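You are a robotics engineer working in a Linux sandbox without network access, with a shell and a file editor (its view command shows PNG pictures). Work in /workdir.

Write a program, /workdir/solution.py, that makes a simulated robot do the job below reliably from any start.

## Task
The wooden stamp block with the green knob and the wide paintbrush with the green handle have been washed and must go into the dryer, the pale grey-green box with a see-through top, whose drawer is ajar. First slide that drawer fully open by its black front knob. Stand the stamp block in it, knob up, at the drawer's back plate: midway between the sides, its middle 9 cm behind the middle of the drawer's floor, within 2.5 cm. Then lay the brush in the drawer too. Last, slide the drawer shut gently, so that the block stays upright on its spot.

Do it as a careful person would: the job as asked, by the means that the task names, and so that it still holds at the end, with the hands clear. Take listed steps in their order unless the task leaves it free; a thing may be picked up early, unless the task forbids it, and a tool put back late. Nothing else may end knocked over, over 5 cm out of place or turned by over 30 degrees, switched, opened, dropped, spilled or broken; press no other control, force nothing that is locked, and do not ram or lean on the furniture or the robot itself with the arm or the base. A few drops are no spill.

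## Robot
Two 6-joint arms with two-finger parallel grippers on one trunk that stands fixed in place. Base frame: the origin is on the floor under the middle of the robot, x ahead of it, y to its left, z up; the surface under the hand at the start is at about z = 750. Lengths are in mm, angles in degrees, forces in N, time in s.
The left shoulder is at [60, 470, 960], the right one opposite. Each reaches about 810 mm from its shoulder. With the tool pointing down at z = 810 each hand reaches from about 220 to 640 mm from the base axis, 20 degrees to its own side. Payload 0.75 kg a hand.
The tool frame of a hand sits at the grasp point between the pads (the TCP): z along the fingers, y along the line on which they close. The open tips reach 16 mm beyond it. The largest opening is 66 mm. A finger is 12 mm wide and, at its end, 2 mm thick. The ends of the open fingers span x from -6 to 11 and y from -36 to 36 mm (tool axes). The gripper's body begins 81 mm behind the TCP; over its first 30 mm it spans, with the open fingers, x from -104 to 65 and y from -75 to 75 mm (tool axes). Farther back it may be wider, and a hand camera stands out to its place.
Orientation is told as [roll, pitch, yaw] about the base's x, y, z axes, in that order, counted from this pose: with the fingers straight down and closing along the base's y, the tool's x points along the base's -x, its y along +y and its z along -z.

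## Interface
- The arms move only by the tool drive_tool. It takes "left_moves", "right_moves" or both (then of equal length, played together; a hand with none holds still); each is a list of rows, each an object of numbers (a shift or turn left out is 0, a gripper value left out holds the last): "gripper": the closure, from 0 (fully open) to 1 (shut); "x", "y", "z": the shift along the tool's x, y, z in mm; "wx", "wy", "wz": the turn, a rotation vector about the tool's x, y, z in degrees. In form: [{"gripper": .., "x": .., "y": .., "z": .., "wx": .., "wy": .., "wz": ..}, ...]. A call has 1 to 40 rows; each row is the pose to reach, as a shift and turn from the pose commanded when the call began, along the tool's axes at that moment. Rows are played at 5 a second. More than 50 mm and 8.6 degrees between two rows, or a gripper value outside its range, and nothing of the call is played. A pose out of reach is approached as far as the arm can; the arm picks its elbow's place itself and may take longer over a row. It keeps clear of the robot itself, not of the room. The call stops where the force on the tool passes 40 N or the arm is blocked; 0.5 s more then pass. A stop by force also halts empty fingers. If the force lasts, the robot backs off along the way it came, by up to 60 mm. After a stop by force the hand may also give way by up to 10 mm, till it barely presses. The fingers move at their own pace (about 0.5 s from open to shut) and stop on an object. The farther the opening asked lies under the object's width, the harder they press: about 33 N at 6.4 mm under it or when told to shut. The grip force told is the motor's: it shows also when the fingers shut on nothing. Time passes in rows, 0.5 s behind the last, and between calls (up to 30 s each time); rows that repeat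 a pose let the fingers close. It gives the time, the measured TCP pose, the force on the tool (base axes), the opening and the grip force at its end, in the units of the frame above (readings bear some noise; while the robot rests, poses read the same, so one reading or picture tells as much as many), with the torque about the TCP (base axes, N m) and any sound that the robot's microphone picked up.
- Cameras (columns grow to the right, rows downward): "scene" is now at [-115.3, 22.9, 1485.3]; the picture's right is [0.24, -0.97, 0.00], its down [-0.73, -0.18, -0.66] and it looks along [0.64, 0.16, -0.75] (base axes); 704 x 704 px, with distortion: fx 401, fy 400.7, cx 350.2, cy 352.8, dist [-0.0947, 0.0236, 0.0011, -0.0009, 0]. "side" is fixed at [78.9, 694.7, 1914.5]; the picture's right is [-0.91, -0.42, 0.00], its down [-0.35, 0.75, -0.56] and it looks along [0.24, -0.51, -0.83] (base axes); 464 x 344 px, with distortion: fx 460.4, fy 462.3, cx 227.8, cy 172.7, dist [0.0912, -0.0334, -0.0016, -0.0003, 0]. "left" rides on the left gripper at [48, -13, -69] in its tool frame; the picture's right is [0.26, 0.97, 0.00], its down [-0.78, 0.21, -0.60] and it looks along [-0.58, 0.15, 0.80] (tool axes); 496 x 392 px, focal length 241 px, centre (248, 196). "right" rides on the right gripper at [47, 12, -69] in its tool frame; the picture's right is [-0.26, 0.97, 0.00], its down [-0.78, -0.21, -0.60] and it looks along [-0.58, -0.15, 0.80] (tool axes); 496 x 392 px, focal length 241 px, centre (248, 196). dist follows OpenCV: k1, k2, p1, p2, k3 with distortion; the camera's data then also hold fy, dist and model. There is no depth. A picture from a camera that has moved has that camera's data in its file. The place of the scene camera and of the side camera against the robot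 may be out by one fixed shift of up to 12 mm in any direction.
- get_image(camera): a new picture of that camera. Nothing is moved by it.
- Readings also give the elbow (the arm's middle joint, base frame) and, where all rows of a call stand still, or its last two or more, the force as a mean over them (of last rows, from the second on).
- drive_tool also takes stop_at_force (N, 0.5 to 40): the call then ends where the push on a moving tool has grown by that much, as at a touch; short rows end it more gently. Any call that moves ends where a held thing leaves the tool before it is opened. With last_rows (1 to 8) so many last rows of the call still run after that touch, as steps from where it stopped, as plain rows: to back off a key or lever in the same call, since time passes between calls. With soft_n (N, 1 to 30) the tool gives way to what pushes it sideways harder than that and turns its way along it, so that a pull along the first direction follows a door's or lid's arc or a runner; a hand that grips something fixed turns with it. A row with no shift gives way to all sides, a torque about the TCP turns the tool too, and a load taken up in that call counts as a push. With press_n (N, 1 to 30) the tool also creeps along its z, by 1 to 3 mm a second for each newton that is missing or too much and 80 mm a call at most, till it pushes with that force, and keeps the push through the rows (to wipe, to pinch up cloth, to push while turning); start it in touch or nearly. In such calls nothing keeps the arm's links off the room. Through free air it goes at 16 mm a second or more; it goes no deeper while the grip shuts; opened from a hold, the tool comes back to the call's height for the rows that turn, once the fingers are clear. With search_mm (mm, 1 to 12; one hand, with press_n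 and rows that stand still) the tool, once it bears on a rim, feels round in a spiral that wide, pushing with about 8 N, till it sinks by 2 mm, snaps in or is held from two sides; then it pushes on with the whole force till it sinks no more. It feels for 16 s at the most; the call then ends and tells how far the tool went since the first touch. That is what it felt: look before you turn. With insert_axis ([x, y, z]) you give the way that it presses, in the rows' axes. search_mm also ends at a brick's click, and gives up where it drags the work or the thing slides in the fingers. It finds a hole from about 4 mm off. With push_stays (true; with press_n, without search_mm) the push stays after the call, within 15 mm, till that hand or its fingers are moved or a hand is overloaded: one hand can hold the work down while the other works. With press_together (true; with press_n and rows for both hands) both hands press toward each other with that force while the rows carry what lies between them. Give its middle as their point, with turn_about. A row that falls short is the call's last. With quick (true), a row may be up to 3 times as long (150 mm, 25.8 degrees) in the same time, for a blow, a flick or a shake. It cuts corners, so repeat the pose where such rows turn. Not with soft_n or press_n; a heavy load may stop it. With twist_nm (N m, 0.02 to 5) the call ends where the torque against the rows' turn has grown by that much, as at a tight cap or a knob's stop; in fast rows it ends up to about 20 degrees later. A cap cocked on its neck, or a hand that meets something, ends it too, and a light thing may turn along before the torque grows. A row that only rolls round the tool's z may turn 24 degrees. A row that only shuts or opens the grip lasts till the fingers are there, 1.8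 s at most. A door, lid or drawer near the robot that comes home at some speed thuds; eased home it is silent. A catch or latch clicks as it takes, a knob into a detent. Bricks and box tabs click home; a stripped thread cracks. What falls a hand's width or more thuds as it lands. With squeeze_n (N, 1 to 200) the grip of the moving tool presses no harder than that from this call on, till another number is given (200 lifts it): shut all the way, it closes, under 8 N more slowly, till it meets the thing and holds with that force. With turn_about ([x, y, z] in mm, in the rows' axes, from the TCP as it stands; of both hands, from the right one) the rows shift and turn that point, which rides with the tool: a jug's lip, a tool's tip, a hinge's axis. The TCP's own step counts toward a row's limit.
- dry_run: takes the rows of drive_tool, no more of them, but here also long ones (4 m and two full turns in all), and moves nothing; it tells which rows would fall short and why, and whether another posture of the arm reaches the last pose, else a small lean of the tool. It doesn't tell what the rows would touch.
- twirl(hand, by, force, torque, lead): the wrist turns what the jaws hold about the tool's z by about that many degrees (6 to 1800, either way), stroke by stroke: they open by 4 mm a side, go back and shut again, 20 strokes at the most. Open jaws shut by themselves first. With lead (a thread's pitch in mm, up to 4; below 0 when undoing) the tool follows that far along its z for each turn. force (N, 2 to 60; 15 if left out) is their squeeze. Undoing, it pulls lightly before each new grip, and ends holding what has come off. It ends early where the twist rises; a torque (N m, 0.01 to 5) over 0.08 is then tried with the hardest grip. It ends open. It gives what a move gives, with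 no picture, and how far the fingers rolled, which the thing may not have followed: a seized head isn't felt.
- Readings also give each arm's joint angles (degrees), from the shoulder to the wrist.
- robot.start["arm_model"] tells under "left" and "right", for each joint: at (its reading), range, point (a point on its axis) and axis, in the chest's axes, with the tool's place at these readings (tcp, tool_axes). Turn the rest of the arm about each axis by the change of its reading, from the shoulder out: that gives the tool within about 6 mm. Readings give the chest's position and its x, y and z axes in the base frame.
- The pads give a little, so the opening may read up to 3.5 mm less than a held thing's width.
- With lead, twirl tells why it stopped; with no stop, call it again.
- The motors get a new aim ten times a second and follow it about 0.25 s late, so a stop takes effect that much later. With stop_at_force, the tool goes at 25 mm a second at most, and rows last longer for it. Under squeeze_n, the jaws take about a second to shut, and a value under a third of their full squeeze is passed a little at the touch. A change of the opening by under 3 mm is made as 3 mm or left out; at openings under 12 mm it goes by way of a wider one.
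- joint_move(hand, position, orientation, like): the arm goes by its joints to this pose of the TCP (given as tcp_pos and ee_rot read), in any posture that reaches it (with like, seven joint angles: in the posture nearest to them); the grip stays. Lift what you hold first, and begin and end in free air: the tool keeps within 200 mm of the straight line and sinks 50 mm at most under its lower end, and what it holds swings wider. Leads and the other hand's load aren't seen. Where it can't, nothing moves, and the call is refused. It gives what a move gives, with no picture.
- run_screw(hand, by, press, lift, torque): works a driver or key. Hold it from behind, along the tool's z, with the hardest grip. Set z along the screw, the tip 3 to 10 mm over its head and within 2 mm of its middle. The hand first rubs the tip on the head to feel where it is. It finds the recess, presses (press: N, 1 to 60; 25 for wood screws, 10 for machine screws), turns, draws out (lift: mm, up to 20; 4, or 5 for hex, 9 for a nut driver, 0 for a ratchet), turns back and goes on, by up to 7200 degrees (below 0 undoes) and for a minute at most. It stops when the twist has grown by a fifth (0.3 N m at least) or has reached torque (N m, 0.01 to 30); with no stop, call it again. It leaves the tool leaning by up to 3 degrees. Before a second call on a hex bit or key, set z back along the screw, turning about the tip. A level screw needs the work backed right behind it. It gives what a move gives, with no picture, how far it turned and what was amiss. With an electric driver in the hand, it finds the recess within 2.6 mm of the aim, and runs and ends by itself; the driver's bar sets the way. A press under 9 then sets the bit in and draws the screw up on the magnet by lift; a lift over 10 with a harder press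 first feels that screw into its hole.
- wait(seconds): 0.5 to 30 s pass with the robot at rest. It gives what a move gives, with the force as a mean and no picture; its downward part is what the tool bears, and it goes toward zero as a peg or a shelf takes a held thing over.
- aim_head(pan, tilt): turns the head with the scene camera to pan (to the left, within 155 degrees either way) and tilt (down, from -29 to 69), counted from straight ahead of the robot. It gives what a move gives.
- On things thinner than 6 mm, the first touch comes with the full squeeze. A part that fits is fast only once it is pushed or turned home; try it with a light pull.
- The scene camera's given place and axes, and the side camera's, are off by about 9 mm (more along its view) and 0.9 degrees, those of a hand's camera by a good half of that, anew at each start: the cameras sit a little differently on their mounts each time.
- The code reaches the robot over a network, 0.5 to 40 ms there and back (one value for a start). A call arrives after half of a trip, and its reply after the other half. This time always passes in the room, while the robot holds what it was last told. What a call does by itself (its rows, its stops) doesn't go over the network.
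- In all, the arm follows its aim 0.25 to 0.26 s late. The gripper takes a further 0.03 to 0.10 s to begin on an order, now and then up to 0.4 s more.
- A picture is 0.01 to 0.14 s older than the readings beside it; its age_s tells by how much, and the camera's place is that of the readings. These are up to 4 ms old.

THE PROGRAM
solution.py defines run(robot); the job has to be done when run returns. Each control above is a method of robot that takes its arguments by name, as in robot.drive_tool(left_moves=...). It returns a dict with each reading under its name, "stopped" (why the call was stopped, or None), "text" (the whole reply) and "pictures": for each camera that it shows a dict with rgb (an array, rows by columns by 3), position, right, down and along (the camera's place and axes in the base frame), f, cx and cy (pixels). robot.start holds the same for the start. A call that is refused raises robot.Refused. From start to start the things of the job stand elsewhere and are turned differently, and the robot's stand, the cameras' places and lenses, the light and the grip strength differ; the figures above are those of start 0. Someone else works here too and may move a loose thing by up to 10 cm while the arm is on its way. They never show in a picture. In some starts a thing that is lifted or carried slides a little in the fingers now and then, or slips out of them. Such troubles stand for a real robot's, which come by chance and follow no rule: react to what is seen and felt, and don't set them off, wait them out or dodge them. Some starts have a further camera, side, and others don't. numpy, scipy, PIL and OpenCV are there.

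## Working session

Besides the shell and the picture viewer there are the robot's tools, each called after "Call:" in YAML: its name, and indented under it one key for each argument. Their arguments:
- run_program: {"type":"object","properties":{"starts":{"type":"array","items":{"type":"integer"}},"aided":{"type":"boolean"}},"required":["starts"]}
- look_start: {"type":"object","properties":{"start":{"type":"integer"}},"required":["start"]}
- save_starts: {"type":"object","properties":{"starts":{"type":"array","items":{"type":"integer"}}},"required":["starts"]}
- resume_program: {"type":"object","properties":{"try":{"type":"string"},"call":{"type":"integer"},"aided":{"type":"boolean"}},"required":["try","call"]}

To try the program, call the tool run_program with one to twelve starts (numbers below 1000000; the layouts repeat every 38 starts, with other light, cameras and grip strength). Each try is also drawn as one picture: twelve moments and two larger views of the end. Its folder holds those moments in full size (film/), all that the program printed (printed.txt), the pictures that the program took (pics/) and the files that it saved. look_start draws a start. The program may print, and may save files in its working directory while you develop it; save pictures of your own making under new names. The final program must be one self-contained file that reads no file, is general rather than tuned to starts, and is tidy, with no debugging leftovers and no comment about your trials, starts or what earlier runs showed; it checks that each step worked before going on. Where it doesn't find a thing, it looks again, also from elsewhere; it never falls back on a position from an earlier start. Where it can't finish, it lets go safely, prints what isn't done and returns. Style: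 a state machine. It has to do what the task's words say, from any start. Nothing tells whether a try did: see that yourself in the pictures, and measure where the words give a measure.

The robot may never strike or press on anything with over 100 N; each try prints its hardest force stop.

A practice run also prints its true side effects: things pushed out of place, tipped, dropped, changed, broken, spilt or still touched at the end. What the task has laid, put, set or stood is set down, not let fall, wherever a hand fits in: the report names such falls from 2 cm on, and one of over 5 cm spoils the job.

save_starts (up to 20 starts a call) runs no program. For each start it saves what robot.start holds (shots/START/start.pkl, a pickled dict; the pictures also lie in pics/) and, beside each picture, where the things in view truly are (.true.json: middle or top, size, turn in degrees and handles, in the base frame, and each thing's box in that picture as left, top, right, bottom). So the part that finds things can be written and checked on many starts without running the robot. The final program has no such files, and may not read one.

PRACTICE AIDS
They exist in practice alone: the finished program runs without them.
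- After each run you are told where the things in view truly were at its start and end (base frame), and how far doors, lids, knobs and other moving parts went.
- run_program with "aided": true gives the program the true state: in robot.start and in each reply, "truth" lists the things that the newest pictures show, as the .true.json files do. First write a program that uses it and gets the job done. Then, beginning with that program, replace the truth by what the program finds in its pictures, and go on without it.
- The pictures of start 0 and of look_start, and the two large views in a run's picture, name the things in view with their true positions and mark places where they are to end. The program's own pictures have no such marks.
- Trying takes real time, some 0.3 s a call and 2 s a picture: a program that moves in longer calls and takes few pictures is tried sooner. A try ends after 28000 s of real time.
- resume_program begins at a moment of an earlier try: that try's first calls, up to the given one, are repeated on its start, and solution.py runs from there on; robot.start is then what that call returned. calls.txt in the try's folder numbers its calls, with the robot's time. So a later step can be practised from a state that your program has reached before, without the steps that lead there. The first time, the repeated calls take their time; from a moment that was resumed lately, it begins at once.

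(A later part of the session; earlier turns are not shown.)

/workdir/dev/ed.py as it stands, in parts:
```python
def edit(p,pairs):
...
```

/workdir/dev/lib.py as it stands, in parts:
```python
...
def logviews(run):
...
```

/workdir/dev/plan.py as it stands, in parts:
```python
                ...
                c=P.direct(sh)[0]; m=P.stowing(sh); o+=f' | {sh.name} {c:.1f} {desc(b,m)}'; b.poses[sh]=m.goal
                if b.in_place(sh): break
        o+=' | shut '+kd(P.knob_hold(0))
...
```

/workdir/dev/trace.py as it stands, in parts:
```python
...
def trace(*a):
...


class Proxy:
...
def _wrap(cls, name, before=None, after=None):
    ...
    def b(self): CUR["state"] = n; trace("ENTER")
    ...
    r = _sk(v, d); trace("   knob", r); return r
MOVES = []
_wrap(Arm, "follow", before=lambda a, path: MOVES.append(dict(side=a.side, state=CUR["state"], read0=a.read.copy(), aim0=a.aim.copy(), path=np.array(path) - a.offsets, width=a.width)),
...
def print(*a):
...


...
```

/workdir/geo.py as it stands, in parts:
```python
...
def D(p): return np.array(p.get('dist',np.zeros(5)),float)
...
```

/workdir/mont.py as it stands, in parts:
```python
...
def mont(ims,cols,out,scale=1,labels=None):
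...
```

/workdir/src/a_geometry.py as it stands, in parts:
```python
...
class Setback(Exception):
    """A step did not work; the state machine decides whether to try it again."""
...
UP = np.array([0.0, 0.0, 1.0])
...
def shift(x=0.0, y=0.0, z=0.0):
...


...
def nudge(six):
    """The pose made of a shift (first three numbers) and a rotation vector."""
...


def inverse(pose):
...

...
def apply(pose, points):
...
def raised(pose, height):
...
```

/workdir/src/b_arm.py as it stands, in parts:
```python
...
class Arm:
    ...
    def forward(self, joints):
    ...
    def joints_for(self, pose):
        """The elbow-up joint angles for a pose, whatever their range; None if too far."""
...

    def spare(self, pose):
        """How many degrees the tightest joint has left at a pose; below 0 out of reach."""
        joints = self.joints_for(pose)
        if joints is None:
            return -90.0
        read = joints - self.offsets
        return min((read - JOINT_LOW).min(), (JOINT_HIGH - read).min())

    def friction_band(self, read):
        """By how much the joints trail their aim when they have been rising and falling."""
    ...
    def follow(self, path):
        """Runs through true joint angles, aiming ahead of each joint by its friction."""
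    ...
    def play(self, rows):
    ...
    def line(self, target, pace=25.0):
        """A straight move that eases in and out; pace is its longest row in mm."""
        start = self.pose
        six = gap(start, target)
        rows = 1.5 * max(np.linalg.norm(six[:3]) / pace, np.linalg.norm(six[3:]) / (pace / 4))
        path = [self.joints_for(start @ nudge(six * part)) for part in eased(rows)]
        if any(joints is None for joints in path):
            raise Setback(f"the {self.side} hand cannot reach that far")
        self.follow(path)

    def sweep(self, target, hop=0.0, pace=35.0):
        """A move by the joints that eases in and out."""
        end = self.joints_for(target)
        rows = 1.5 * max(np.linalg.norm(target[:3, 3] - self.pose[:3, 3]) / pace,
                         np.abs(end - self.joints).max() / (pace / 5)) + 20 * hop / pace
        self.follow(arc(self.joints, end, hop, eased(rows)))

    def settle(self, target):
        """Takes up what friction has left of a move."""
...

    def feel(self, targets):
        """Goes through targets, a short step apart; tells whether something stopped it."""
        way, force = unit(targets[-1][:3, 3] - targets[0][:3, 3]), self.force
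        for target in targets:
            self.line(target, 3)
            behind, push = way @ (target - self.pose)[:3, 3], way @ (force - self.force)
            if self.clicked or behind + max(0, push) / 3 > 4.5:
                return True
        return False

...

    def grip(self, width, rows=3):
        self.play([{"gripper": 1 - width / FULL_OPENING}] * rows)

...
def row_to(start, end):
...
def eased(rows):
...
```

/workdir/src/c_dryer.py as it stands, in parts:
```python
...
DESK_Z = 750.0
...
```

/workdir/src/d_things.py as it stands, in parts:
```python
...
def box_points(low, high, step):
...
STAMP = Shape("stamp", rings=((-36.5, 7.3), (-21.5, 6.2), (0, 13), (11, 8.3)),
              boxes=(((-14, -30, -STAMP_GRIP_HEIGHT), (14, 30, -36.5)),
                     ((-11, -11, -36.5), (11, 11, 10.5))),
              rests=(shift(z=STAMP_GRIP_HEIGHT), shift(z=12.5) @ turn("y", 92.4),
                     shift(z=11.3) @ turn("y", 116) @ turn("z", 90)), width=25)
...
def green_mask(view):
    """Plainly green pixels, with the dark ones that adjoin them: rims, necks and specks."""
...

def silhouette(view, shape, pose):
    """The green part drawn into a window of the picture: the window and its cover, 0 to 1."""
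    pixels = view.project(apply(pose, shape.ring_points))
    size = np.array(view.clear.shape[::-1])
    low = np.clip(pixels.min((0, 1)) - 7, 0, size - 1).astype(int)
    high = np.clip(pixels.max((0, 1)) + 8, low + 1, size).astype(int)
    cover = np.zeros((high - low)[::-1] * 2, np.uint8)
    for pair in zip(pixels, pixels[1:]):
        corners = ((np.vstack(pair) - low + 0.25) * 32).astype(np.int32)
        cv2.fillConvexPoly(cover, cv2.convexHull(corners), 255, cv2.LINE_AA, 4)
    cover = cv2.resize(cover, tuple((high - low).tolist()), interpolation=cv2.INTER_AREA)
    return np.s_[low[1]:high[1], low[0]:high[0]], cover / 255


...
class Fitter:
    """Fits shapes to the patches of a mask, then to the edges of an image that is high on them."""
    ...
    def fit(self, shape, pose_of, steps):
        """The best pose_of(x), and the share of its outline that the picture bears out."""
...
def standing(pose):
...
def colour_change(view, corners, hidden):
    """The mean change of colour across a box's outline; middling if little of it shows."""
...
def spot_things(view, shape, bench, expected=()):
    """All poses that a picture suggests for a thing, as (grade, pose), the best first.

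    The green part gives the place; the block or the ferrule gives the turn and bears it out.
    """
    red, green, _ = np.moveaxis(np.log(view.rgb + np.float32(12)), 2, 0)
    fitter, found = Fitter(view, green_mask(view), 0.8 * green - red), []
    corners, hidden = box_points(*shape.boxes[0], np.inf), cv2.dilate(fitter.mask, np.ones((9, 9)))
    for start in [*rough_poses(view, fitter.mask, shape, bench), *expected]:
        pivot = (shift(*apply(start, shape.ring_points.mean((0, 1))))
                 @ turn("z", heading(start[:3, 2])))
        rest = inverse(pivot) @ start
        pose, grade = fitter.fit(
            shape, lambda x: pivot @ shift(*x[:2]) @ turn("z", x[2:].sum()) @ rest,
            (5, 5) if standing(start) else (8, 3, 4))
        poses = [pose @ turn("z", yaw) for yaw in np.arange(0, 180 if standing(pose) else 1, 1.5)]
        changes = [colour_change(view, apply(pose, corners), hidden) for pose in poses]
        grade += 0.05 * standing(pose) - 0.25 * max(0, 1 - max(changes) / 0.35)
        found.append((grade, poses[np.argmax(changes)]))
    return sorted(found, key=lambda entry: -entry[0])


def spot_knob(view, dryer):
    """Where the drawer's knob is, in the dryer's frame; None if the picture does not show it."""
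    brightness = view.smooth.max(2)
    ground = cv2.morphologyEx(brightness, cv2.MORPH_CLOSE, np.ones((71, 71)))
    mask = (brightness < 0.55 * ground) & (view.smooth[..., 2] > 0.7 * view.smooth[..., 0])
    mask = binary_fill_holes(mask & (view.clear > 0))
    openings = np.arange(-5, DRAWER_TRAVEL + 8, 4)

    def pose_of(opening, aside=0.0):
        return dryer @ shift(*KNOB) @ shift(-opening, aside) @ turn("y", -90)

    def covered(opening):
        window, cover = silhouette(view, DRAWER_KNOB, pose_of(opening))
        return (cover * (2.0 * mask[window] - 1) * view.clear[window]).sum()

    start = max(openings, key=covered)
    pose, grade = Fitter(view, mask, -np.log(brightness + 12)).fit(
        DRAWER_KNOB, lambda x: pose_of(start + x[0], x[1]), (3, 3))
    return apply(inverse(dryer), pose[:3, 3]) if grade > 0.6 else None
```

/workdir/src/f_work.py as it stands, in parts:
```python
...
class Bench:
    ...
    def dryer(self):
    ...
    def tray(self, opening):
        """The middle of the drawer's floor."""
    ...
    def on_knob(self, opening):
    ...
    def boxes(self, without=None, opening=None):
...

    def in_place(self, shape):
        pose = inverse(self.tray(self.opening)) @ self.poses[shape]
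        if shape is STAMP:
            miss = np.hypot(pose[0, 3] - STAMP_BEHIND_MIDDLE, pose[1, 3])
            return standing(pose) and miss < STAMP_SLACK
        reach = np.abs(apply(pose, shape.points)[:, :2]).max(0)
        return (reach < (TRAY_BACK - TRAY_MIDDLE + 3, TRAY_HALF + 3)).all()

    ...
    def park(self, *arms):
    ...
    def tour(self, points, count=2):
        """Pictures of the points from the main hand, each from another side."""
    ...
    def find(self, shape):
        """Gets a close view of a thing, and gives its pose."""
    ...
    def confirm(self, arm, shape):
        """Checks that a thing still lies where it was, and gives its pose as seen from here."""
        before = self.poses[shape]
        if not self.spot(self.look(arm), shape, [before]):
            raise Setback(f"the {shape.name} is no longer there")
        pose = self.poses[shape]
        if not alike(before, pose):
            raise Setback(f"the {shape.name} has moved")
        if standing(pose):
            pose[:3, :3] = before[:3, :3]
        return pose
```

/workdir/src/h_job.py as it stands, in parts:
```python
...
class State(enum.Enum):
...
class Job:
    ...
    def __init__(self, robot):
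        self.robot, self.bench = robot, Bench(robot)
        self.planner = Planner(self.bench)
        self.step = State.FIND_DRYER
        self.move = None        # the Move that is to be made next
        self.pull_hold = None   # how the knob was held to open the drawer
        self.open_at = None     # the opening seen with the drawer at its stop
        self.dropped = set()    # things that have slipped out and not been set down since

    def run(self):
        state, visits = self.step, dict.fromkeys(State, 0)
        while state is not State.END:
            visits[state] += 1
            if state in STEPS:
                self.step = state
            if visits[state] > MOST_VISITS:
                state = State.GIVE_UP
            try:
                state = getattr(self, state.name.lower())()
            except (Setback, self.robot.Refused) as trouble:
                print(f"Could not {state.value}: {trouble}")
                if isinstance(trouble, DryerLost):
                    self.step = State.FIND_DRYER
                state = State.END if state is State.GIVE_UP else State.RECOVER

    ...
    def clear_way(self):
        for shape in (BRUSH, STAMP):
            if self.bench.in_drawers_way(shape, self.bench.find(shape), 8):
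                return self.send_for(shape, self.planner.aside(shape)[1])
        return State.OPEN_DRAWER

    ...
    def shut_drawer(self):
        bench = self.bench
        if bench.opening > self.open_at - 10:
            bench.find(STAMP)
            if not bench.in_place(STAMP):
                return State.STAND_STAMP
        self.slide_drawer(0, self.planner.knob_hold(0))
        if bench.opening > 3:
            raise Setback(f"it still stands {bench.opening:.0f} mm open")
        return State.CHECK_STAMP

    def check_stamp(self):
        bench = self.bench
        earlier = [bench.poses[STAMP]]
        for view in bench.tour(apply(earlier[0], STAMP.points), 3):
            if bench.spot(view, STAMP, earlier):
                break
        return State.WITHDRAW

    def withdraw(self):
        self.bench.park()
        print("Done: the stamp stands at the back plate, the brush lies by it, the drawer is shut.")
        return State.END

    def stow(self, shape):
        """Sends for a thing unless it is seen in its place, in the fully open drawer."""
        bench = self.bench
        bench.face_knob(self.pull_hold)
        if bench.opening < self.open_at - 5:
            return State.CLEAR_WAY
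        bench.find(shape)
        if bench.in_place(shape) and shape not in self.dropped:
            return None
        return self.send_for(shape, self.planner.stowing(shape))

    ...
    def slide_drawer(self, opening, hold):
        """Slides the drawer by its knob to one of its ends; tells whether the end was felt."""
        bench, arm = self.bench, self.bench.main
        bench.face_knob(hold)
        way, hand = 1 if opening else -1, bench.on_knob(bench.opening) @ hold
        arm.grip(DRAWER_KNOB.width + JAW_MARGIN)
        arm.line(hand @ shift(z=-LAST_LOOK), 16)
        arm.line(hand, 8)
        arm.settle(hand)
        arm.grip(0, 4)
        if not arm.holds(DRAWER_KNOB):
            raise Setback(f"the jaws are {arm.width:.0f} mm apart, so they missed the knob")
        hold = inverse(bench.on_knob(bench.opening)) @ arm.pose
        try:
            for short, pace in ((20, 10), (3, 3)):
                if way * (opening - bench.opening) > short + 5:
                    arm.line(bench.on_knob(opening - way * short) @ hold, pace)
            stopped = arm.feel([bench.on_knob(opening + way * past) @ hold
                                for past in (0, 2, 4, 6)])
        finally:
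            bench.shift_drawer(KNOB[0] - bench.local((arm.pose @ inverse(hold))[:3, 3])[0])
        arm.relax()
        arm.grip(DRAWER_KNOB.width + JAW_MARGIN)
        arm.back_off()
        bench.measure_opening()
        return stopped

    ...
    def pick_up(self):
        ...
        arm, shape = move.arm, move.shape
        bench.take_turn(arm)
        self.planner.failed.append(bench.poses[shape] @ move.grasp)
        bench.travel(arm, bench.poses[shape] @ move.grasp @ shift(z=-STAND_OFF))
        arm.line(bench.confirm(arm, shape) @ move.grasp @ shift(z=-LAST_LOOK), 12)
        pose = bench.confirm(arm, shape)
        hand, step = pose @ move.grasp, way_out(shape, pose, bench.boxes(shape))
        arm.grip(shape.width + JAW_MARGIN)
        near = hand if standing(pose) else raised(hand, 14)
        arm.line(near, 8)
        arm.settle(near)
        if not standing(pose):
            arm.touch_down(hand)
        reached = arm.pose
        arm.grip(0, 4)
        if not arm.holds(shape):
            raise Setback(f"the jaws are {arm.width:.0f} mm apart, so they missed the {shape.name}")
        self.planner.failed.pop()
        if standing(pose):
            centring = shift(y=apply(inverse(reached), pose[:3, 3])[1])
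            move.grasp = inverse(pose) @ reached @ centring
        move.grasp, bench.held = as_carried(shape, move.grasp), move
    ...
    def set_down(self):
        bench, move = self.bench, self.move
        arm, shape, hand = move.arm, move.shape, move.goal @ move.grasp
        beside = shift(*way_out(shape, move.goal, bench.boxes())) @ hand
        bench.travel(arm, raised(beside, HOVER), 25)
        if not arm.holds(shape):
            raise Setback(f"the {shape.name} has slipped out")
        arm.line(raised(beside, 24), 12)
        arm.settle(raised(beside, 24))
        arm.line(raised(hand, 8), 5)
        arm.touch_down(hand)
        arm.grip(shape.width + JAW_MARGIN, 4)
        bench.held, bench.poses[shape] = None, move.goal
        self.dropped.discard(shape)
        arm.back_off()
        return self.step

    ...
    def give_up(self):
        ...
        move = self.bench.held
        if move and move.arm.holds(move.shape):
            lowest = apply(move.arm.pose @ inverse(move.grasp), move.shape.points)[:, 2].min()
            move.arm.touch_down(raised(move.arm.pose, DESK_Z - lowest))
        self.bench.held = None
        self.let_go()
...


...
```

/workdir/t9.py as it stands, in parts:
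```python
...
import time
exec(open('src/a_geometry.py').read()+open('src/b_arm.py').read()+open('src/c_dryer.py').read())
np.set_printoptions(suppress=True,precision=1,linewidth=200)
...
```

```bash
cd /workdir && grep -E "spot brush|touched|missed|direct|aside" runs/010_start3/trace.txt | cut -c8-125 | sed 's/PICK_UP *//; s/Could not pick a thing up//' | head -32
```

```text
c19  CLEAR_WAY   spot brush [-389.3 -166.6    5.2] up0.02 hx92 hz92 [230.8  19.9 755.6]
c43  STAND_STAMP direct 3.3 1s [-13.    0.   72.5] up1.00 hx-0 hz0
c62  SET_DOWN    touched -0.1
c73  LAY_BRUSH   spot brush [-389.8 -166.5    5.2] up0.02 hx92 hz92 [230.2  20.  755.6]
c73  LAY_BRUSH   direct 4.6 0s [-133.9   15.5   22.8] up0.02 hx75 hz75
c75  spot brush [-388.9 -167.7    5.2] up0.02 hx93 hz93 [231.2  18.8 755.6]
c77  spot brush [-389.2 -167.8    5.2] up0.02 hx93 hz93 [230.8  18.7 755.6]
c85  touched 9.8
c86  PRINT : the jaws are 0 mm apart, so they missed the brush
c93  LAY_BRUSH   spot brush [-420.6 -170.9    5.8] up0.02 hx102 hz102 [199.4  15.5 756.2]
c93  LAY_BRUSH   direct 20.5 0s [-138.    16.    22.8] up0.02 hx90 hz90
c95  LAY_BRUSH   aside 20.5 6s ('left', '[-370.  -180.     5.8] up0.02 hx-90 hz-90')
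c97  spot brush [-419.9 -172.5    5.8] up0.02 hx102 hz102 [200.2  13.9 756.2]
c99  spot brush [-420.  -172.9    5.8] up0.02 hx102 hz102 [200.1  13.5 756.2]
c105 touched 15.5
c106 PRINT : the jaws are 0 mm apart, so they missed the brush
c113 LAY_BRUSH   spot brush [-421.4 -172.2    5.8] up0.02 hx102 hz102 [198.7  14.2 756.2]
c113 LAY_BRUSH   direct 21.3 0s [-138.    16.    22.8] up0.02 hx90 hz90
c115 LAY_BRUSH   aside 21.3 6s ('left', '[-370.  -180.     5.8] up0.02 hx-90 hz-90')
c117 spot brush [-420.9 -170.6    5.8] up0.02 hx102 hz102 [199.2  15.9 756.2]
c119 spot brush [-420.  -171.9    5.8] up0.02 hx102 hz102 [200.1  14.6 756.2]
c129 touched 5.5
c130 PRINT : the jaws are 0 mm apart, so they missed the brush
c137 LAY_BRUSH   spot brush [-438.  -175.8    5.8] up0.02 hx105 hz105 [182.1  10.6 756.2]
c137 LAY_BRUSH   direct 72.6 0s [-142.1  -15.5   22.8] up0.02 hx-105 hz-105
c139 LAY_BRUSH   aside 65.2 5s ('right', '[-340.  -180.     5.8] up0.02 hx90 hz90')
c151 spot brush [-436.8 -178.9    5.8] up0.02 hx105 hz105 [180.6   6.1 755.8]
c153 spot brush [-436.7 -178.4    5.8] up0.02 hx105 hz105 [180.7   6.6 755.8]
c160 touched 14.2
c161 PRINT : the jaws are 0 mm apart, so they missed the brush
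c170 LAY_BRUSH   spot brush [-436.5 -174.     5.8] up0.02 hx105 hz105 [180.9  10.9 755.8]
c170 LAY_BRUSH   direct 89.1 0s [-142.1  -15.5   22.8] up0.02 hx-105 hz-105
```

```bash
cd /workdir && for r in runs/010_*; do echo -n "$r: "; grep -E "touched|missed" $r/trace.txt | awk '{ if ($4=="touched") printf " %s%s", substr($3,1,1), $5; else printf "x" } END {print ""}'; done; cd dev; cat > t3.py <<'EOF'
from lib import *
ims=[];lab=[]
for r in sys.argv[1:]:
    G,V=logviews(r); ii=[i for i,v in enumerate(V) if 'CHECK' in v.tag]
    for i in ii[:1]: ims.append(V[i].rgb[::-1,::-1].copy()); lab.append(r+' '+V[i].tag)
mont(ims,4,'/workdir/v/a.png',.75,lab)
EOF
python3 t3.py 010_start{6,12,1,4,5,7,8}; grep -h -E "CHECK_STAMP +(spot|grades)" ../runs/010_*/trace.txt | cut -c24-110
```

```text
runs/010_start1:  S0.2 P1.4 S0.9
runs/010_start12:  S-0.7 S-1.3 P13.5x P0.2 S-0.7
runs/010_start3:  S-0.1 P9.8x P15.5x P5.5x P14.2x P10.8x P14.8x P13.8x P11.8x P14.0x P14.0x P4.6x
runs/010_start4:  P2.0 S0.6 S0.8 P11.1x P1.9 S2.7
runs/010_start5:  S1.7 P-1.2 S0.3 P7.1 S8.2
runs/010_start6:  S0.1 P12.6x P2.1 S2.9
runs/010_start7:  P16.3x P4.8 S4.7 S-1.1 P3.0 S1.4
runs/010_start8:  S-0.3 P3.0 S2.2
    grades [-0.02]
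 spot stamp False False
    grades [0.4]
 spot stamp False False
    grades [0.72, 0.72, 0.31, 0.29]
 spot stamp [184.4   0.4  72.5] up1.00 hx-6 hz0 [549.4 668.1 822.1]
    grades [0.04]
 spot stamp False False
    grades [0.02]
 spot stamp False False
    grades [0.48, 0.47, 0.16]
 spot stamp False False
    grades [0.74, 0.74]
 spot stamp [192.7  -1.2  72.5] up1.00 hx177 hz0 [766.  182.7 823. ]
    grades [-0.01]
 spot stamp False False
    grades [-0.07]
 spot stamp False False
    grades [0.74, 0.74]
 spot stamp [194.   -3.6  72.5] up1.00 hx180 hz0 [766.  183.6 822.5]
```

View /workdir/v/a.png

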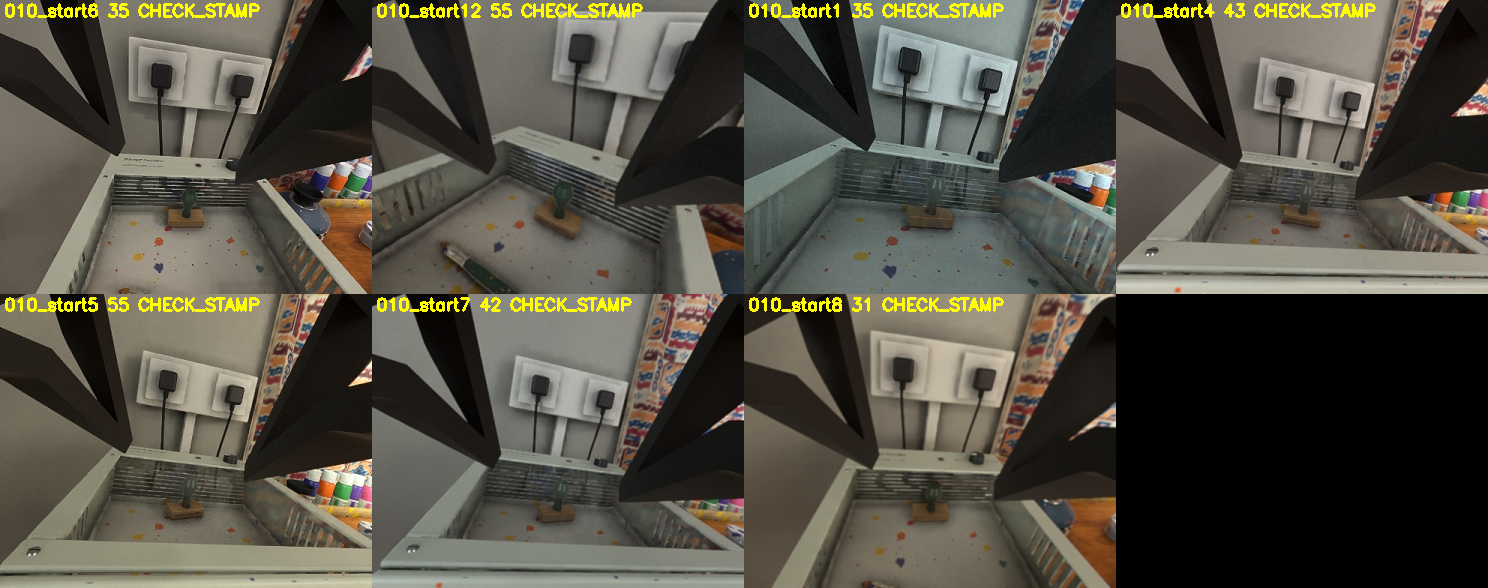

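```bash
cd /workdir/dev; cat > t3.py <<'EOF'
from lib import *
for r in sys.argv[1:]:
    G,V=logviews(r)
    for i in [i for i,v in enumerate(V) if 'CHECK' in v.tag]:
        v=V[i]; P=G['views'][i]['poses']['stamp']; D=G['dryer']
        red,green,blue=np.moveaxis(np.log(v.rgb+np.float32(12)),2,0); out=[]
        for img in (0.8*green-red, green-red, green-.5*red-.5*blue, .9*green-.5*red-.5*blue):
            F=Fitter(v,np.ones_like(v.clear),img); F.area*=0
            gs=[]
            for off in ((0,0),(0,40),(0,-40),(-50,0)):
                Q=shift(*D[:3,:2]@off)@P
                p,g=F.fit(STAMP,lambda x:shift(*x)@Q,(5,5)); gs.append(g)
                if off==(0,0): d=(inverse(D)@p)[:2,3]-(inverse(D)@P)[:2,3]
            out.append('%.2f/%.2f %s'%(gs[0],max(gs[1:]),d.round()))
        c=box_points(*STAMP.boxes[0],np.inf); z=np.zeros_like(v.clear)
        ch=max((colour_change(v,apply(shift(a,b)@P,c),z),a,b) for a in range(-12,13,2) for b in range(-10,11,2))
        print(r,i,' | '.join(out),'block %.2f %d %d'%ch)
EOF
python3 t3.py 010_start{6,12,1,4,5,7,8}
```

```text
010_start6 35 0.69/0.27 [ 0. -1.] | 0.79/0.19 [ 0. -1.] | 0.66/0.14 [ 0. -0.] | 0.65/0.12 [ 0. -0.] block 0.37 0 0
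010_start12 55 0.74/0.22 [-1.  2.] | 0.73/0.22 [-1.  2.] | 0.57/0.09 [1. 1.] | 0.61/0.11 [0. 1.] block 0.30 0 4
010_start1 35 0.46/0.25 [ 2. -1.] | 0.44/0.22 [ 1. -1.] | 0.36/0.14 [ 1. -1.] | 0.42/0.20 [ 1. -0.] block 0.27 4 0
010_start1 36 0.66/0.30 [1. 1.] | 0.41/0.20 [0. 2.] | 0.22/0.17 [-19.   5.] | 0.43/0.22 [3. 0.] block 0.25 4 2
010_start4 43 0.59/0.28 [-2.  1.] | 0.57/0.57 [-3.  1.] | 0.44/0.44 [-3.  1.] | 0.51/0.51 [-4.  1.] block 0.33 0 0
010_start5 55 0.55/0.23 [-3. -0.] | 0.53/0.17 [-4. -0.] | 0.40/0.10 [-5.  1.] | 0.47/0.18 [-5.  0.] block 0.32 -2 2
010_start5 56 0.56/0.55 [-2. -1.] | 0.25/0.29 [-5.  1.] | 0.12/0.18 [ 5. 10.] | 0.33/0.20 [-7.  9.] block 0.20 0 -2
010_start7 42 0.62/0.26 [ 1. -0.] | 0.58/0.58 [ 0. -0.] | 0.48/0.48 [1. 0.] | 0.55/0.55 [0. 0.] block 0.28 4 2
010_start7 43 0.59/0.22 [-1.  3.] | 0.23/0.22 [-1.  2.] | 0.24/0.24 [-1.  3.] | 0.50/0.17 [-1.  3.] block 0.18 2 6
010_start8 31 0.73/0.73 [-0. -2.] | 0.75/0.20 [-1. -2.] | 0.62/0.62 [ 1. -1.] | 0.65/0.65 [ 1. -2.] block 0.32 2 -2
```

```bash
cd /workdir/dev && python3 - <<'EOF'
from ed import edit
edit('b_arm.py',[(('    def feel(self','    def grip'),'''    def feel(self, way, distance):
        """Goes on in short steps the way the hand has come; tells whether something stopped it.

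        No joint turns back meanwhile, so friction adds nothing to the lag or to the force.
        """
        start, force, lead = self.pose, self.force, self.aim - self.joints
        for gone in np.arange(2.5, distance + 1, 2.5):
            self.aim_at(self.posture(shift(*way * gone) @ start) + lead)
            behind, push = gone - way @ (self.pose - start)[:3, 3], way @ (force - self.force)
            if self.clicked or behind + max(0, push) / 3 > 4.5:
                return True
        return False

    def touch_down(self, target):
        """Lowers the hand till it, or what it holds, bears on something; gives its height then."""
        self.line(raised(target, 5), 6)
        self.feel(-UP, 17.5)
        self.relax()
        return self.pose[2, 3] - target[2, 3]

    def relax(self):
        """Stops pressing, so that the hand stays put when it lets go."""
        self.aim_at(self.read - np.clip(self.read - self.aim, *self.friction_band(self.read)))

    def aim_at(self, aim):
        self.play([row_to(self.forward(self.aim), self.forward(aim))])
        self.aim = aim

'''),
('''        path = [self.joints_for(start @ nudge(six * part)) for part in eased(rows)]
        if any(joints is None for joints in path):
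            raise Setback(f"the {self.side} hand cannot reach that far")
        self.follow(path)
''','''        self.follow([self.posture(start @ nudge(six * part)) for part in eased(rows)])
'''),
('''    def spare(self, pose):''','''    def posture(self, pose):
        joints = self.joints_for(pose)
        if joints is None:
            raise Setback(f"the {self.side} hand cannot reach that far")
        return joints

    def spare(self, pose):'''),
('        end = self.joints_for(target)\n','        end = self.posture(target)\n')])
edit('d_things.py',[('''def silhouette(view''','''def greenness(view):
    red, green, _ = np.moveaxis(np.log(view.rgb + np.float32(12)), 2, 0)
    return 0.8 * green - red


def silhouette(view'''),
('''    red, green, _ = np.moveaxis(np.log(view.rgb + np.float32(12)), 2, 0)
    fitter, found = Fitter(view, green_mask(view), 0.8 * green - red), []
''','''    fitter, found = Fitter(view, green_mask(view), greenness(view)), []
'''),
('''def spot_knob''','''def spot_under_lid(view, near):
    """The standing stamp's pose, if any, by its outline alone: the lid pales its green."""
    pose, grade = Fitter(view, view.clear, greenness(view)).fit(
        STAMP, lambda x: shift(*x) @ near, (5, 5))
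    return pose if grade > 0.37 else None


def spot_knob''')])
edit('f_work.py',[('''    def in_place(self, shape):
        pose = inverse(self.tray(self.opening)) @ self.poses[shape]
''','''    def in_place(self, shape, pose):
        pose = inverse(self.tray(self.opening)) @ pose
''')])
edit('h_job.py',[('''            bench.find(STAMP)
            if not bench.in_place(STAMP):
''','''            if not bench.in_place(STAMP, bench.find(STAMP)):
'''),
('''        if bench.opening > self.open_at - 10:
            if not bench.in_place(STAMP, bench.find(STAMP)):
                return State.STAND_STAMP
''','''        if bench.opening > self.open_at - 10 and not bench.in_place(STAMP, bench.find(STAMP)):
            return State.STAND_STAMP
'''),
(('    def check_stamp','    def stow'),'''    def check_stamp(self):
        bench = self.bench
        for view in bench.tour(apply(bench.poses[STAMP], STAMP.points), 3):
            pose = spot_under_lid(view, bench.poses[STAMP])
            if pose is not None and bench.in_place(STAMP, pose):
                print("Done: the stamp stands on its spot and the brush lies in the shut drawer.")
                return State.WITHDRAW
        if self.visits[State.CHECK_STAMP] < 2:
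            return State.CLEAR_WAY
        print("Not checked: the drawer is shut, but its lid does not show the stamp standing.")
        return State.WITHDRAW

    def withdraw(self):
        self.bench.park()
        return State.END

'''),
('''        bench.find(shape)
        if bench.in_place(shape) and shape not in self.dropped:''','''        if bench.in_place(shape, bench.find(shape)) and shape not in self.dropped:'''),
('''        state, visits = self.step, dict.fromkeys(State, 0)
        while state is not State.END:
            visits[state] += 1''','''        state = self.step
        while state is not State.END:
            self.visits[state] += 1'''),
('if visits[state] > MOST','if self.visits[state] > MOST'),
('''        self.step = State.FIND_DRYER
        self.move''','''        self.step, self.visits = State.FIND_DRYER, dict.fromkeys(State, 0)
        self.move'''),
('''            stopped = arm.feel([bench.on_knob(opening + way * past) @ hold
                                for past in (0, 2, 4, 6)])
''','''            stopped = arm.feel(-way * bench.dryer[:3, 0], 12.5)
'''),
(('''        near = hand if standing''','''        reached = arm.pose'''),'''        if standing(pose):
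            arm.line(hand, 8)
            arm.settle(hand)
        else:
            arm.line(raised(hand, 18), 8)
            if arm.touch_down(hand) > 9:
                raise Setback(f"the fingers do not get down beside the {shape.name}")
            arm.grip(shape.width + 5)
            arm.feel(-UP, 10)
            arm.relax()
'''),
('''        arm.line(raised(hand, 8), 5)
''','''        arm.line(raised(hand, 14), 5)
'''),
('''            lowest = apply(move.arm.pose @ inverse(move.grasp), move.shape.points)[:, 2].min()
            move.arm.touch_down(raised(move.arm.pose, DESK_Z - lowest))
''','''            move.arm.line(raised(move.arm.pose, -10), 5)
            move.arm.feel(-UP, move.arm.pose[2, 3] - DESK_Z)
            move.arm.relax()
''')])
s=open('trace.py').read()
s=s.replace('''MOVES = []''','''_wrap(Arm, "feel", after=lambda a, r, dt, w, d: trace("felt", r))
_sl = spot_under_lid
def spot_under_lid(v, p):
    r = _sl(v, p); trace("spot lid", r is not None and (r - p)[:3, 3]); return r
MOVES = []''')
open('trace.py','w').write(s)
s=open('plan.py').read().replace("b.in_place(sh)","b.in_place(sh,b.poses[sh])"); open('plan.py','w').write(s)
EOF
cd .. && python3 build.py dev/trace.py
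```

```text
1790 lines
```

Call:
run_program:
  starts: [3,9,10,11,13,14]
  aided: true

```text
start 3: the program ran to its end; ended at 236 s after 141 calls; force stops 0; side effects: none; picture: runs/011_start3/film.png
truly, at the start (base frame, mm): dryer drawer middle [637.0, 185.0, 782.0], slid to 50.0 (shut 0.0, open 205.0); rubber stamp middle [318.0, 198.0, 783.0], turned -90.0 degrees; dryer tray top [682.0, 185.0, 765.0], turned -90.0 degrees; wide brush middle [235.0, 1.0, 756.0], turned 93.0 degrees; gesso cup middle [520.0, -20.0, 771.0], turned -90.0 degrees; gesso pump middle [659.0, -115.0, 923.0], slid to -0.0 (shut 0.0, open 13.0); mixing cup middle [620.0, -15.0, 771.0], turned -90.0 degrees; practice canvas board middle [535.0, -245.0, 752.0], turned -86.0 degrees; gesso bottle middle [670.0, -115.0, 820.0], turned -90.0 degrees
truly, at the end (base frame, mm): dryer drawer middle [686.0, 185.0, 782.0], slid to -0.0 (shut 0.0, open 205.0); rubber stamp middle [816.0, 186.0, 800.0], turned -88.0 degrees; dryer tray top [732.0, 185.0, 765.0], turned -90.0 degrees; wide brush middle [690.0, 186.0, 773.0], turned 75.0 degrees; paint rag middle [292.0, -605.0, 751.0], its own corners [[200.0, -539.0, 751.0], [230.0, -697.0, 753.0], [384.0, -672.0, 753.0], [359.0, -514.0, 751.0]], 100% lying open; wheel head middle [535.0, -430.0, 789.0], turned to -0.0 degrees (shut 0.0, open 360.0); half-done ring painting middle [490.0, -635.0, 752.0], turned -96.0 degrees; banding wheel middle [535.0, -430.0, 765.0], turned -90.0 degrees
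truly, parts that move: dryer drawer slides from 0 (shut) to 205 (open) mm: 50 at the start, -0 to 205 on the way, -0 at the end; gesso pump slides from 0 (shut) to 13 (open) mm: -0 at the start, -0 to -0 on the way, -0 at the end; wheel head turns from 0 (shut) to 360 (open) degrees: -0 at the start, -0 to -0 on the way, -0 at the end; mixer power button slides from 0 (shut) to 2 (open) mm: -0 at the start, -0 to -0 on the way, -0 at the end; mixer cup slides from 0 (shut) to 4 (open) mm: -0 at the start, -0 to -0 on the way, -0 at the end; mixer counterweight turns from 0 (shut) to 360 (open) degrees: 0 at the start, 0 to 0 on the way, 0 at the end; dryer dial turns from 0 (shut) to 180 (open) degrees: 0 at the start, 0 to 0 on the way, 0 at the end; dryer fan turns from 0 (shut) to 360 (open) degrees: 0 at the start, -0.1 to 0 on the way, -0.1 at the end
Could not pick a thing up: the brush has moved
Done: the stamp stands on its spot and the brush lies in the shut drawer.

start 9: the program ran to its end; ended at 318 s after 182 calls; force stops 0; side effects: none; picture: runs/011_start9/film.png
truly, at the start (base frame, mm): dryer drawer middle [686.0, 135.0, 782.0], slid to 50.0 (shut 0.0, open 205.0); rubber stamp middle [343.0, 141.0, 783.0], turned -90.0 degrees; dryer tray top [732.0, 135.0, 765.0], turned -90.0 degrees; wide brush middle [425.0, -167.0, 756.0], turned 70.0 degrees; gesso cup middle [570.0, -70.0, 771.0], turned -90.0 degrees
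truly, at the end (base frame, mm): dryer drawer middle [736.0, 136.0, 782.0], slid to -0.0 (shut 0.0, open 205.0); rubber stamp middle [861.0, 133.0, 800.0], turned -101.0 degrees; dryer tray top [781.0, 136.0, 765.0], turned -90.0 degrees; wide brush middle [763.0, 136.0, 773.0], turned 90.0 degrees; paint rag middle [342.0, -655.0, 751.0], its own corners [[250.0, -589.0, 751.0], [280.0, -747.0, 753.0], [434.0, -722.0, 753.0], [409.0, -564.0, 751.0]], 100% lying open; wheel head middle [585.0, -480.0, 789.0], turned to -0.0 degrees (shut 0.0, open 360.0)
truly, parts that move: dryer drawer slides from 0 (shut) to 205 (open) mm: 50 at the start, 0 to 205 on the way, -0 at the end; wheel head turns from 0 (shut) to 360 (open) degrees: -0 at the start, -0 to -0 on the way, -0 at the end; gesso pump slides from 0 (shut) to 13 (open) mm: -0 at the start, -0 to -0 on the way, -0 at the end; dryer fan turns from 0 (shut) to 360 (open) degrees: 0 at the start, -0.4 to 0 on the way, -0.4 at the end; dryer dial turns from 0 (shut) to 180 (open) degrees: 0 at the start, 0 to 0 on the way, 0 at the end; mixer cup slides from 0 (shut) to 4 (open) mm: -0 at the start, -0 to -0 on the way, -0 at the end; mixer counterweight turns from 0 (shut) to 360 (open) degrees: 0 at the start, 0 to 0 on the way, 0 at the end; mixer power button slides from 0 (shut) to 2 (open) mm: -0 at the start, -0 to -0 on the way, -0 at the end
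Done: the stamp stands on its spot and the brush lies in the shut drawer.

start 10: the program ran to its end; ended at 250 s after 134 calls; force stops 0; side effects: none; picture: runs/011_start10/film.png
truly, at the start (base frame, mm): dryer drawer middle [587.0, 185.0, 782.0], slid to 50.0 (shut 0.0, open 205.0); rubber stamp middle [242.0, 173.0, 783.0], turned -90.0 degrees; dryer tray top [632.0, 185.0, 765.0], turned -90.0 degrees; wide brush middle [312.0, -26.0, 756.0], turned 138.0 degrees; gesso cup middle [470.0, -20.0, 771.0], turned -90.0 degrees; gesso pump middle [609.0, -115.0, 923.0], slid to -0.0 (shut 0.0, open 13.0); mixing cup middle [570.0, -15.0, 771.0], turned -90.0 degrees; gesso bottle middle [620.0, -115.0, 820.0], turned -90.0 degrees; practice canvas board middle [485.0, -245.0, 752.0], turned -86.0 degrees
truly, at the end (base frame, mm): dryer drawer middle [636.0, 185.0, 782.0], slid to 0.2 (shut 0.0, open 205.0); rubber stamp middle [776.0, 183.0, 800.0], turned 91.0 degrees; dryer tray top [682.0, 185.0, 765.0], turned -90.0 degrees; wide brush middle [665.0, 186.0, 773.0], turned 75.0 degrees; paint rag middle [242.0, -605.0, 751.0], its own corners [[150.0, -539.0, 751.0], [180.0, -697.0, 753.0], [334.0, -672.0, 753.0], [309.0, -514.0, 751.0]], 100% lying open; wheel head middle [485.0, -430.0, 789.0], turned to -0.0 degrees (shut 0.0, open 360.0); half-done ring painting middle [440.0, -635.0, 752.0], turned -96.0 degrees; banding wheel middle [485.0, -430.0, 765.0], turned -90.0 degrees
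truly, parts that move: dryer drawer slides from 0 (shut) to 205 (open) mm: 50 at the start, 0.2 to 205 on the way, 0.2 at the end; gesso pump slides from 0 (shut) to 13 (open) mm: -0 at the start, -0 to -0 on the way, -0 at the end; wheel head turns from 0 (shut) to 360 (open) degrees: -0 at the start, -0 to -0 on the way, -0 at the end; mixer power button slides from 0 (shut) to 2 (open) mm: -0 at the start, -0 to -0 on the way, -0 at the end; dryer dial turns from 0 (shut) to 180 (open) degrees: 0 at the start, 0 to 0 on the way, 0 at the end; mixer cup slides from 0 (shut) to 4 (open) mm: -0 at the start, -0 to -0 on the way, -0 at the end; mixer counterweight turns from 0 (shut) to 360 (open) degrees: 0 at the start, 0 to 0 on the way, 0 at the end; dryer fan turns from 0 (shut) to 360 (open) degrees: 0 at the start, 0 to 0 on the way, -0 at the end
Done: the stamp stands on its spot and the brush lies in the shut drawer.

start 11: the program ran to its end; ended at 232 s after 134 calls; force stops 0; side effects: none; picture: runs/011_start11/film.png
truly, at the start (base frame, mm): dryer drawer middle [587.0, 185.0, 782.0], slid to 50.0 (shut 0.0, open 205.0); rubber stamp middle [237.0, 153.0, 783.0], turned -90.0 degrees; dryer tray top [632.0, 185.0, 765.0], turned -90.0 degrees; wide brush middle [296.0, -45.0, 756.0], turned 58.0 degrees; gesso cup middle [470.0, -20.0, 771.0], turned -90.0 degrees; gesso pump middle [609.0, -115.0, 923.0], slid to -0.0 (shut 0.0, open 13.0); mixing cup middle [570.0, -15.0, 771.0], turned -90.0 degrees; gesso bottle middle [620.0, -115.0, 820.0], turned -90.0 degrees; practice canvas board middle [485.0, -245.0, 752.0], turned -86.0 degrees; mixer power button middle [718.0, -30.0, 784.0], slid to -0.0 (shut 0.0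, open 2.0)
truly, at the end (base frame, mm): dryer drawer middle [636.0, 185.0, 782.0], slid to -0.0 (shut 0.0, open 205.0); rubber stamp middle [773.0, 184.0, 800.0], turned 91.0 degrees; dryer tray top [682.0, 185.0, 765.0], turned -90.0 degrees; wide brush middle [666.0, 187.0, 773.0], turned 75.0 degrees; paint rag middle [242.0, -605.0, 751.0], its own corners [[150.0, -539.0, 751.0], [180.0, -697.0, 753.0], [334.0, -672.0, 753.0], [309.0, -514.0, 751.0]], 100% lying open; wheel head middle [485.0, -430.0, 789.0], turned to -0.0 degrees (shut 0.0, open 360.0); half-done ring painting middle [440.0, -635.0, 752.0], turned -96.0 degrees; banding wheel middle [485.0, -430.0, 765.0], turned -90.0 degrees
truly, parts that move: dryer drawer slides from 0 (shut) to 205 (open) mm: 50 at the start, -0 to 205 on the way, -0 at the end; gesso pump slides from 0 (shut) to 13 (open) mm: -0 at the start, -0 to -0 on the way, -0 at the end; mixer power button slides from 0 (shut) to 2 (open) mm: -0 at the start, -0 to -0 on the way, -0 at the end; wheel head turns from 0 (shut) to 360 (open) degrees: -0 at the start, -0 to -0 on the way, -0 at the end; dryer dial turns from 0 (shut) to 180 (open) degrees: 0 at the start, 0 to 0 on the way, 0 at the end; mixer cup slides from 0 (shut) to 4 (open) mm: -0 at the start, -0 to -0 on the way, -0 at the end; mixer counterweight turns from 0 (shut) to 360 (open) degrees: 0 at the start, 0 to 0 on the way, 0 at the end; dryer fan turns from 0 (shut) to 360 (open) degrees: 0 at the start, -0.1 to 0 on the way, -0.1 at the end
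Done: the stamp stands on its spot and the brush lies in the shut drawer.

start 13: the program ran to its end; ended at 237 s after 132 calls; force stops 0; side effects: none; picture: runs/011_start13/film.png
truly, at the start (base frame, mm): dryer drawer middle [587.0, 185.0, 782.0], slid to 50.0 (shut 0.0, open 205.0); rubber stamp middle [265.0, 185.0, 783.0], turned -90.0 degrees; dryer tray top [632.0, 185.0, 765.0], turned -90.0 degrees; wide brush middle [282.0, -25.0, 756.0], turned 72.0 degrees; gesso cup middle [470.0, -20.0, 771.0], turned -90.0 degrees; gesso pump middle [609.0, -115.0, 923.0], slid to -0.0 (shut 0.0, open 13.0); mixing cup middle [570.0, -15.0, 771.0], turned -90.0 degrees; gesso bottle middle [620.0, -115.0, 820.0], turned -90.0 degrees; practice canvas board middle [485.0, -245.0, 752.0], turned -86.0 degrees
truly, at the end (base frame, mm): dryer drawer middle [636.0, 185.0, 782.0], slid to -0.0 (shut 0.0, open 205.0); rubber stamp middle [761.0, 179.0, 800.0], turned 100.0 degrees; dryer tray top [682.0, 185.0, 765.0], turned -90.0 degrees; wide brush middle [666.0, 180.0, 773.0], turned 90.0 degrees; paint rag middle [242.0, -605.0, 751.0], its own corners [[150.0, -539.0, 751.0], [180.0, -697.0, 753.0], [334.0, -672.0, 753.0], [309.0, -514.0, 751.0]], 100% lying open; wheel head middle [485.0, -430.0, 789.0], turned to -0.0 degrees (shut 0.0, open 360.0); half-done ring painting middle [440.0, -635.0, 752.0], turned -96.0 degrees; banding wheel middle [485.0, -430.0, 765.0], turned -90.0 degrees
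truly, parts that move: dryer drawer slides from 0 (shut) to 205 (open) mm: 50 at the start, 0 to 205 on the way, -0 at the end; gesso pump slides from 0 (shut) to 13 (open) mm: -0 at the start, -0 to -0 on the way, -0 at the end; wheel head turns from 0 (shut) to 360 (open) degrees: -0 at the start, -0 to -0 on the way, -0 at the end; mixer power button slides from 0 (shut) to 2 (open) mm: -0 at the start, -0 to -0 on the way, -0 at the end; dryer dial turns from 0 (shut) to 180 (open) degrees: 0 at the start, 0 to 0 on the way, 0 at the end; mixer cup slides from 0 (shut) to 4 (open) mm: -0 at the start, -0 to -0 on the way, -0 at the end; dryer fan turns from 0 (shut) to 360 (open) degrees: 0 at the start, -0.2 to 0 on the way, -0.2 at the end; mixer counterweight turns from 0 (shut) to 360 (open) degrees: 0 at the start, 0 to 0 on the way, 0 at the end
Done: the stamp stands on its spot and the brush lies in the shut drawer.

start 14: the program ran to its end; ended at 255 s after 148 calls; force stops 1, the hardest at 40 N; side effects: none; picture: runs/011_start14/film.png
truly, at the start (base frame, mm): dryer drawer middle [636.0, 135.0, 782.0], slid to 50.0 (shut 0.0, open 205.0); rubber stamp middle [282.0, 130.0, 783.0], turned -90.0 degrees; dryer tray top [682.0, 135.0, 765.0], turned -90.0 degrees; wide brush middle [368.0, -35.0, 756.0], turned -12.0 degrees; gesso cup middle [520.0, -70.0, 771.0], turned -90.0 degrees; gesso pump middle [659.0, -165.0, 923.0], slid to -0.0 (shut 0.0, open 13.0); mixing cup middle [620.0, -65.0, 771.0], turned -90.0 degrees; practice canvas board middle [535.0, -295.0, 752.0], turned -86.0 degrees; gesso bottle middle [670.0, -165.0, 820.0], turned -90.0 degrees
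truly, at the end (base frame, mm): dryer drawer middle [686.0, 136.0, 782.0], slid to 0.0 (shut 0.0, open 205.0); rubber stamp middle [812.0, 134.0, 800.0], turned 103.0 degrees; dryer tray top [732.0, 135.0, 765.0], turned -90.0 degrees; wide brush middle [716.0, 138.0, 773.0], turned -91.0 degrees; paint rag middle [292.0, -655.0, 751.0], its own corners [[200.0, -589.0, 751.0], [230.0, -747.0, 753.0], [384.0, -722.0, 753.0], [359.0, -564.0, 751.0]], 100% lying open; wheel head middle [535.0, -480.0, 789.0], turned to -0.0 degrees (shut 0.0, open 360.0); banding wheel middle [535.0, -480.0, 765.0], turned -90.0 degrees; half-done ring painting middle [490.0, -685.0, 752.0], turned -96.0 degrees
truly, parts that move: dryer drawer slides from 0 (shut) to 205 (open) mm: 50 at the start, -0 to 205 on the way, 0 at the end; gesso pump slides from 0 (shut) to 13 (open) mm: -0 at the start, -0 to -0 on the way, -0 at the end; wheel head turns from 0 (shut) to 360 (open) degrees: -0 at the start, -0 to -0 on the way, -0 at the end; dryer dial turns from 0 (shut) to 180 (open) degrees: 0 at the start, 0 to 0 on the way, 0 at the end; mixer power button slides from 0 (shut) to 2 (open) mm: -0 at the start, -0 to -0 on the way, -0 at the end; dryer fan turns from 0 (shut) to 360 (open) degrees: 0 at the start, -0.2 to 0 on the way, -0.2 at the end; mixer cup slides from 0 (shut) to 4 (open) mm: -0 at the start, -0 to -0 on the way, -0 at the end; mixer counterweight turns from 0 (shut) to 360 (open) degrees: 0 at the start, 0 to 0 on the way, 0 at the end
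Could not slide the drawer shut: the left arm stopped: stopped in row 1 (left hand): the force on the tool passed its limit at 40 N (the readings are 
Done: the stamp stands on its spot and the brush lies in the shut drawer.
```

```bash
cd /workdir && cat > dev/st.sh <<'EOF'
#!/bin/bash
for r in /workdir/runs/$1*; do echo -n "$(basename $r): "; grep -E "touched|PRINT|felt" $r/trace.txt | awk '{ if ($4=="touched") printf " %s%s", substr($3,1,1), $5; else if ($4=="felt") {if ($5!="True") printf " nofeel(%s)", $3} else if ($5=="Could") printf " X" } END {print ""}'; done
EOF
bash dev/st.sh 011; grep -B13 -A3 -m1 "PRINT Could not slide" runs/011_start14/trace.txt | grep -v "look\|grades" | cut -c8-135 | sed 's/SHUT_DRAWER *//'; for r in 011_start10 011_start9; do grep -E "SHUT_DRAWER +l " runs/$r/trace.txt | tail -11 | cut -c26-120 | head -8; echo; done
```

```text
011_start10:  S0.4 P-1.0 S-0.5
011_start11:  S-1.0 P-0.1 S0.3
011_start13:  S1.0 P0.3 S0.6
011_start14:  S-1.0 P3.8 S3.6 X
011_start3:  S0.8 X P3.1 S1.5
011_start9:  S0.6 P1.5 S0.9 P1.3 S1.6
c119 l 3 g0.33 [363.7 139.9 877.2] F [-2.   3.4  1.9] w 43.7 0.0 
c120 l 4  [380.8 132.4 845.8] F [-9.  11.7  4.5] w 43.7 0.0 
c120 line err [ 1.3 -0.9 -0.9] [-0.4  0.1 -0. ]
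c121 l 7  [395.4 125.7 812.5] F [-9.1 11.2  5. ] w 43.7 0.2 
c121 line err [ 0.9 -1.1  0.1] [ 0.1  0.  -0.2]
c122 l 4 g1.00 [396.5 126.1 812.2] F [-6.9  7.4  5.1] w 20.5 30.2 
c123 l 28  [581.2 127.6 811.1] F [-19.4  14.3   4.3] w 20.5 30.1 
c123 line err [-0.9 -0.7 -0.1] [0.3 0.3 0.1]
c124 l 9  [599.9 127.6 811.1] F [-21.4  14.7   4.3] w 20.5 29.5 {'heard': 'click'}
c124 line err [ 1.2 -0.6  0.1] [0.3 0.1 0.1]
c125 l 1  [600.6 127.9 811. ] F [-25.6  16.7   4.8] w 20.5 29.8 
c126 l 1  [600.8 128.  810.8] F [-0.8 -0.5  3.4] w 20.5 30.0 {'stopped': 'stopped in row 1 (left hand): the force 
c126 opening 1.5
c126 PRINT Could not slide the drawer shut: the left arm stopped: stopped in row 1 (left hand): the force on the too
c126 RECOVER     ENTER
c127 RECOVER       l 3 g0.48 [600.6 127.7 810.7] F [ 0.3 -0.5 -0.3] w 33.5 0.0 
c128 RECOVER       l 8  [572.3 139.  892.7] F [ 18.6 -11.9  -4.6] w 33.5 0.1 
 l 3 g0.33 [322.5 182.2 881.9] F [ 5.7 -6.8 -1. ] w 43.7 0.1 
 l 4  [333.6 182.1 847.1] F [-0.1 -1.5  6.9] w 43.7 0.1 
 l 8  [347.7 179.8 812.1] F [-8.   8.   5.8] w 43.7 0.1 
 l 4 g1.00 [348.6 180.3 811.1] F [-3.4  3.5  3. ] w 21.1 33.0 
 l 28  [532.8 181.1 810.4] F [-16.5  11.1   4.4] w 20.9 32.8 
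 l 9  [549.8 181.3 810.4] F [-17.4  12.2   3.4] w 20.9 32.9 
 l 1  [552.5 181.2 810.2] F [-16.4  11.    3.3] w 20.9 32.4 {'heard': 'click'}
 l 1  [552.5 181.2 810.2] F [-15.5  10.9   0.8] w 20.9 32.8 

 l 4  [423.9 142.5 838.5] F [-9.2  8.9  4.5] w 43.8 0.2 
 l 8  [448.4 135.6 809.3] F [-10.2   8.7   6. ] w 43.8 0.1 
 l 2  [450.9 136.6 810. ] F [ 5.5 -8.5 -2.6] w 43.8 0.0 
 l 4 g1.00 [450.7 138.1 809.7] F [ 7.  -7.5  0.8] w 20.3 32.9 
 l 28  [633.8 137.2 807.2] F [-20.2  14.3   6.2] w 20.3 33.3 
 l 9  [649.7 136.9 807. ] F [-22.2  15.2   6.6] w 20.3 32.9 
 l 1  [652.9 136.9 807. ] F [-20.3  13.2   6.1] w 20.3 33.7 {'heard': 'click'}
 l 1  [653.6 136.9 807. ] F [-23.7  15.3   5. ] w 20.3 32.4 
```

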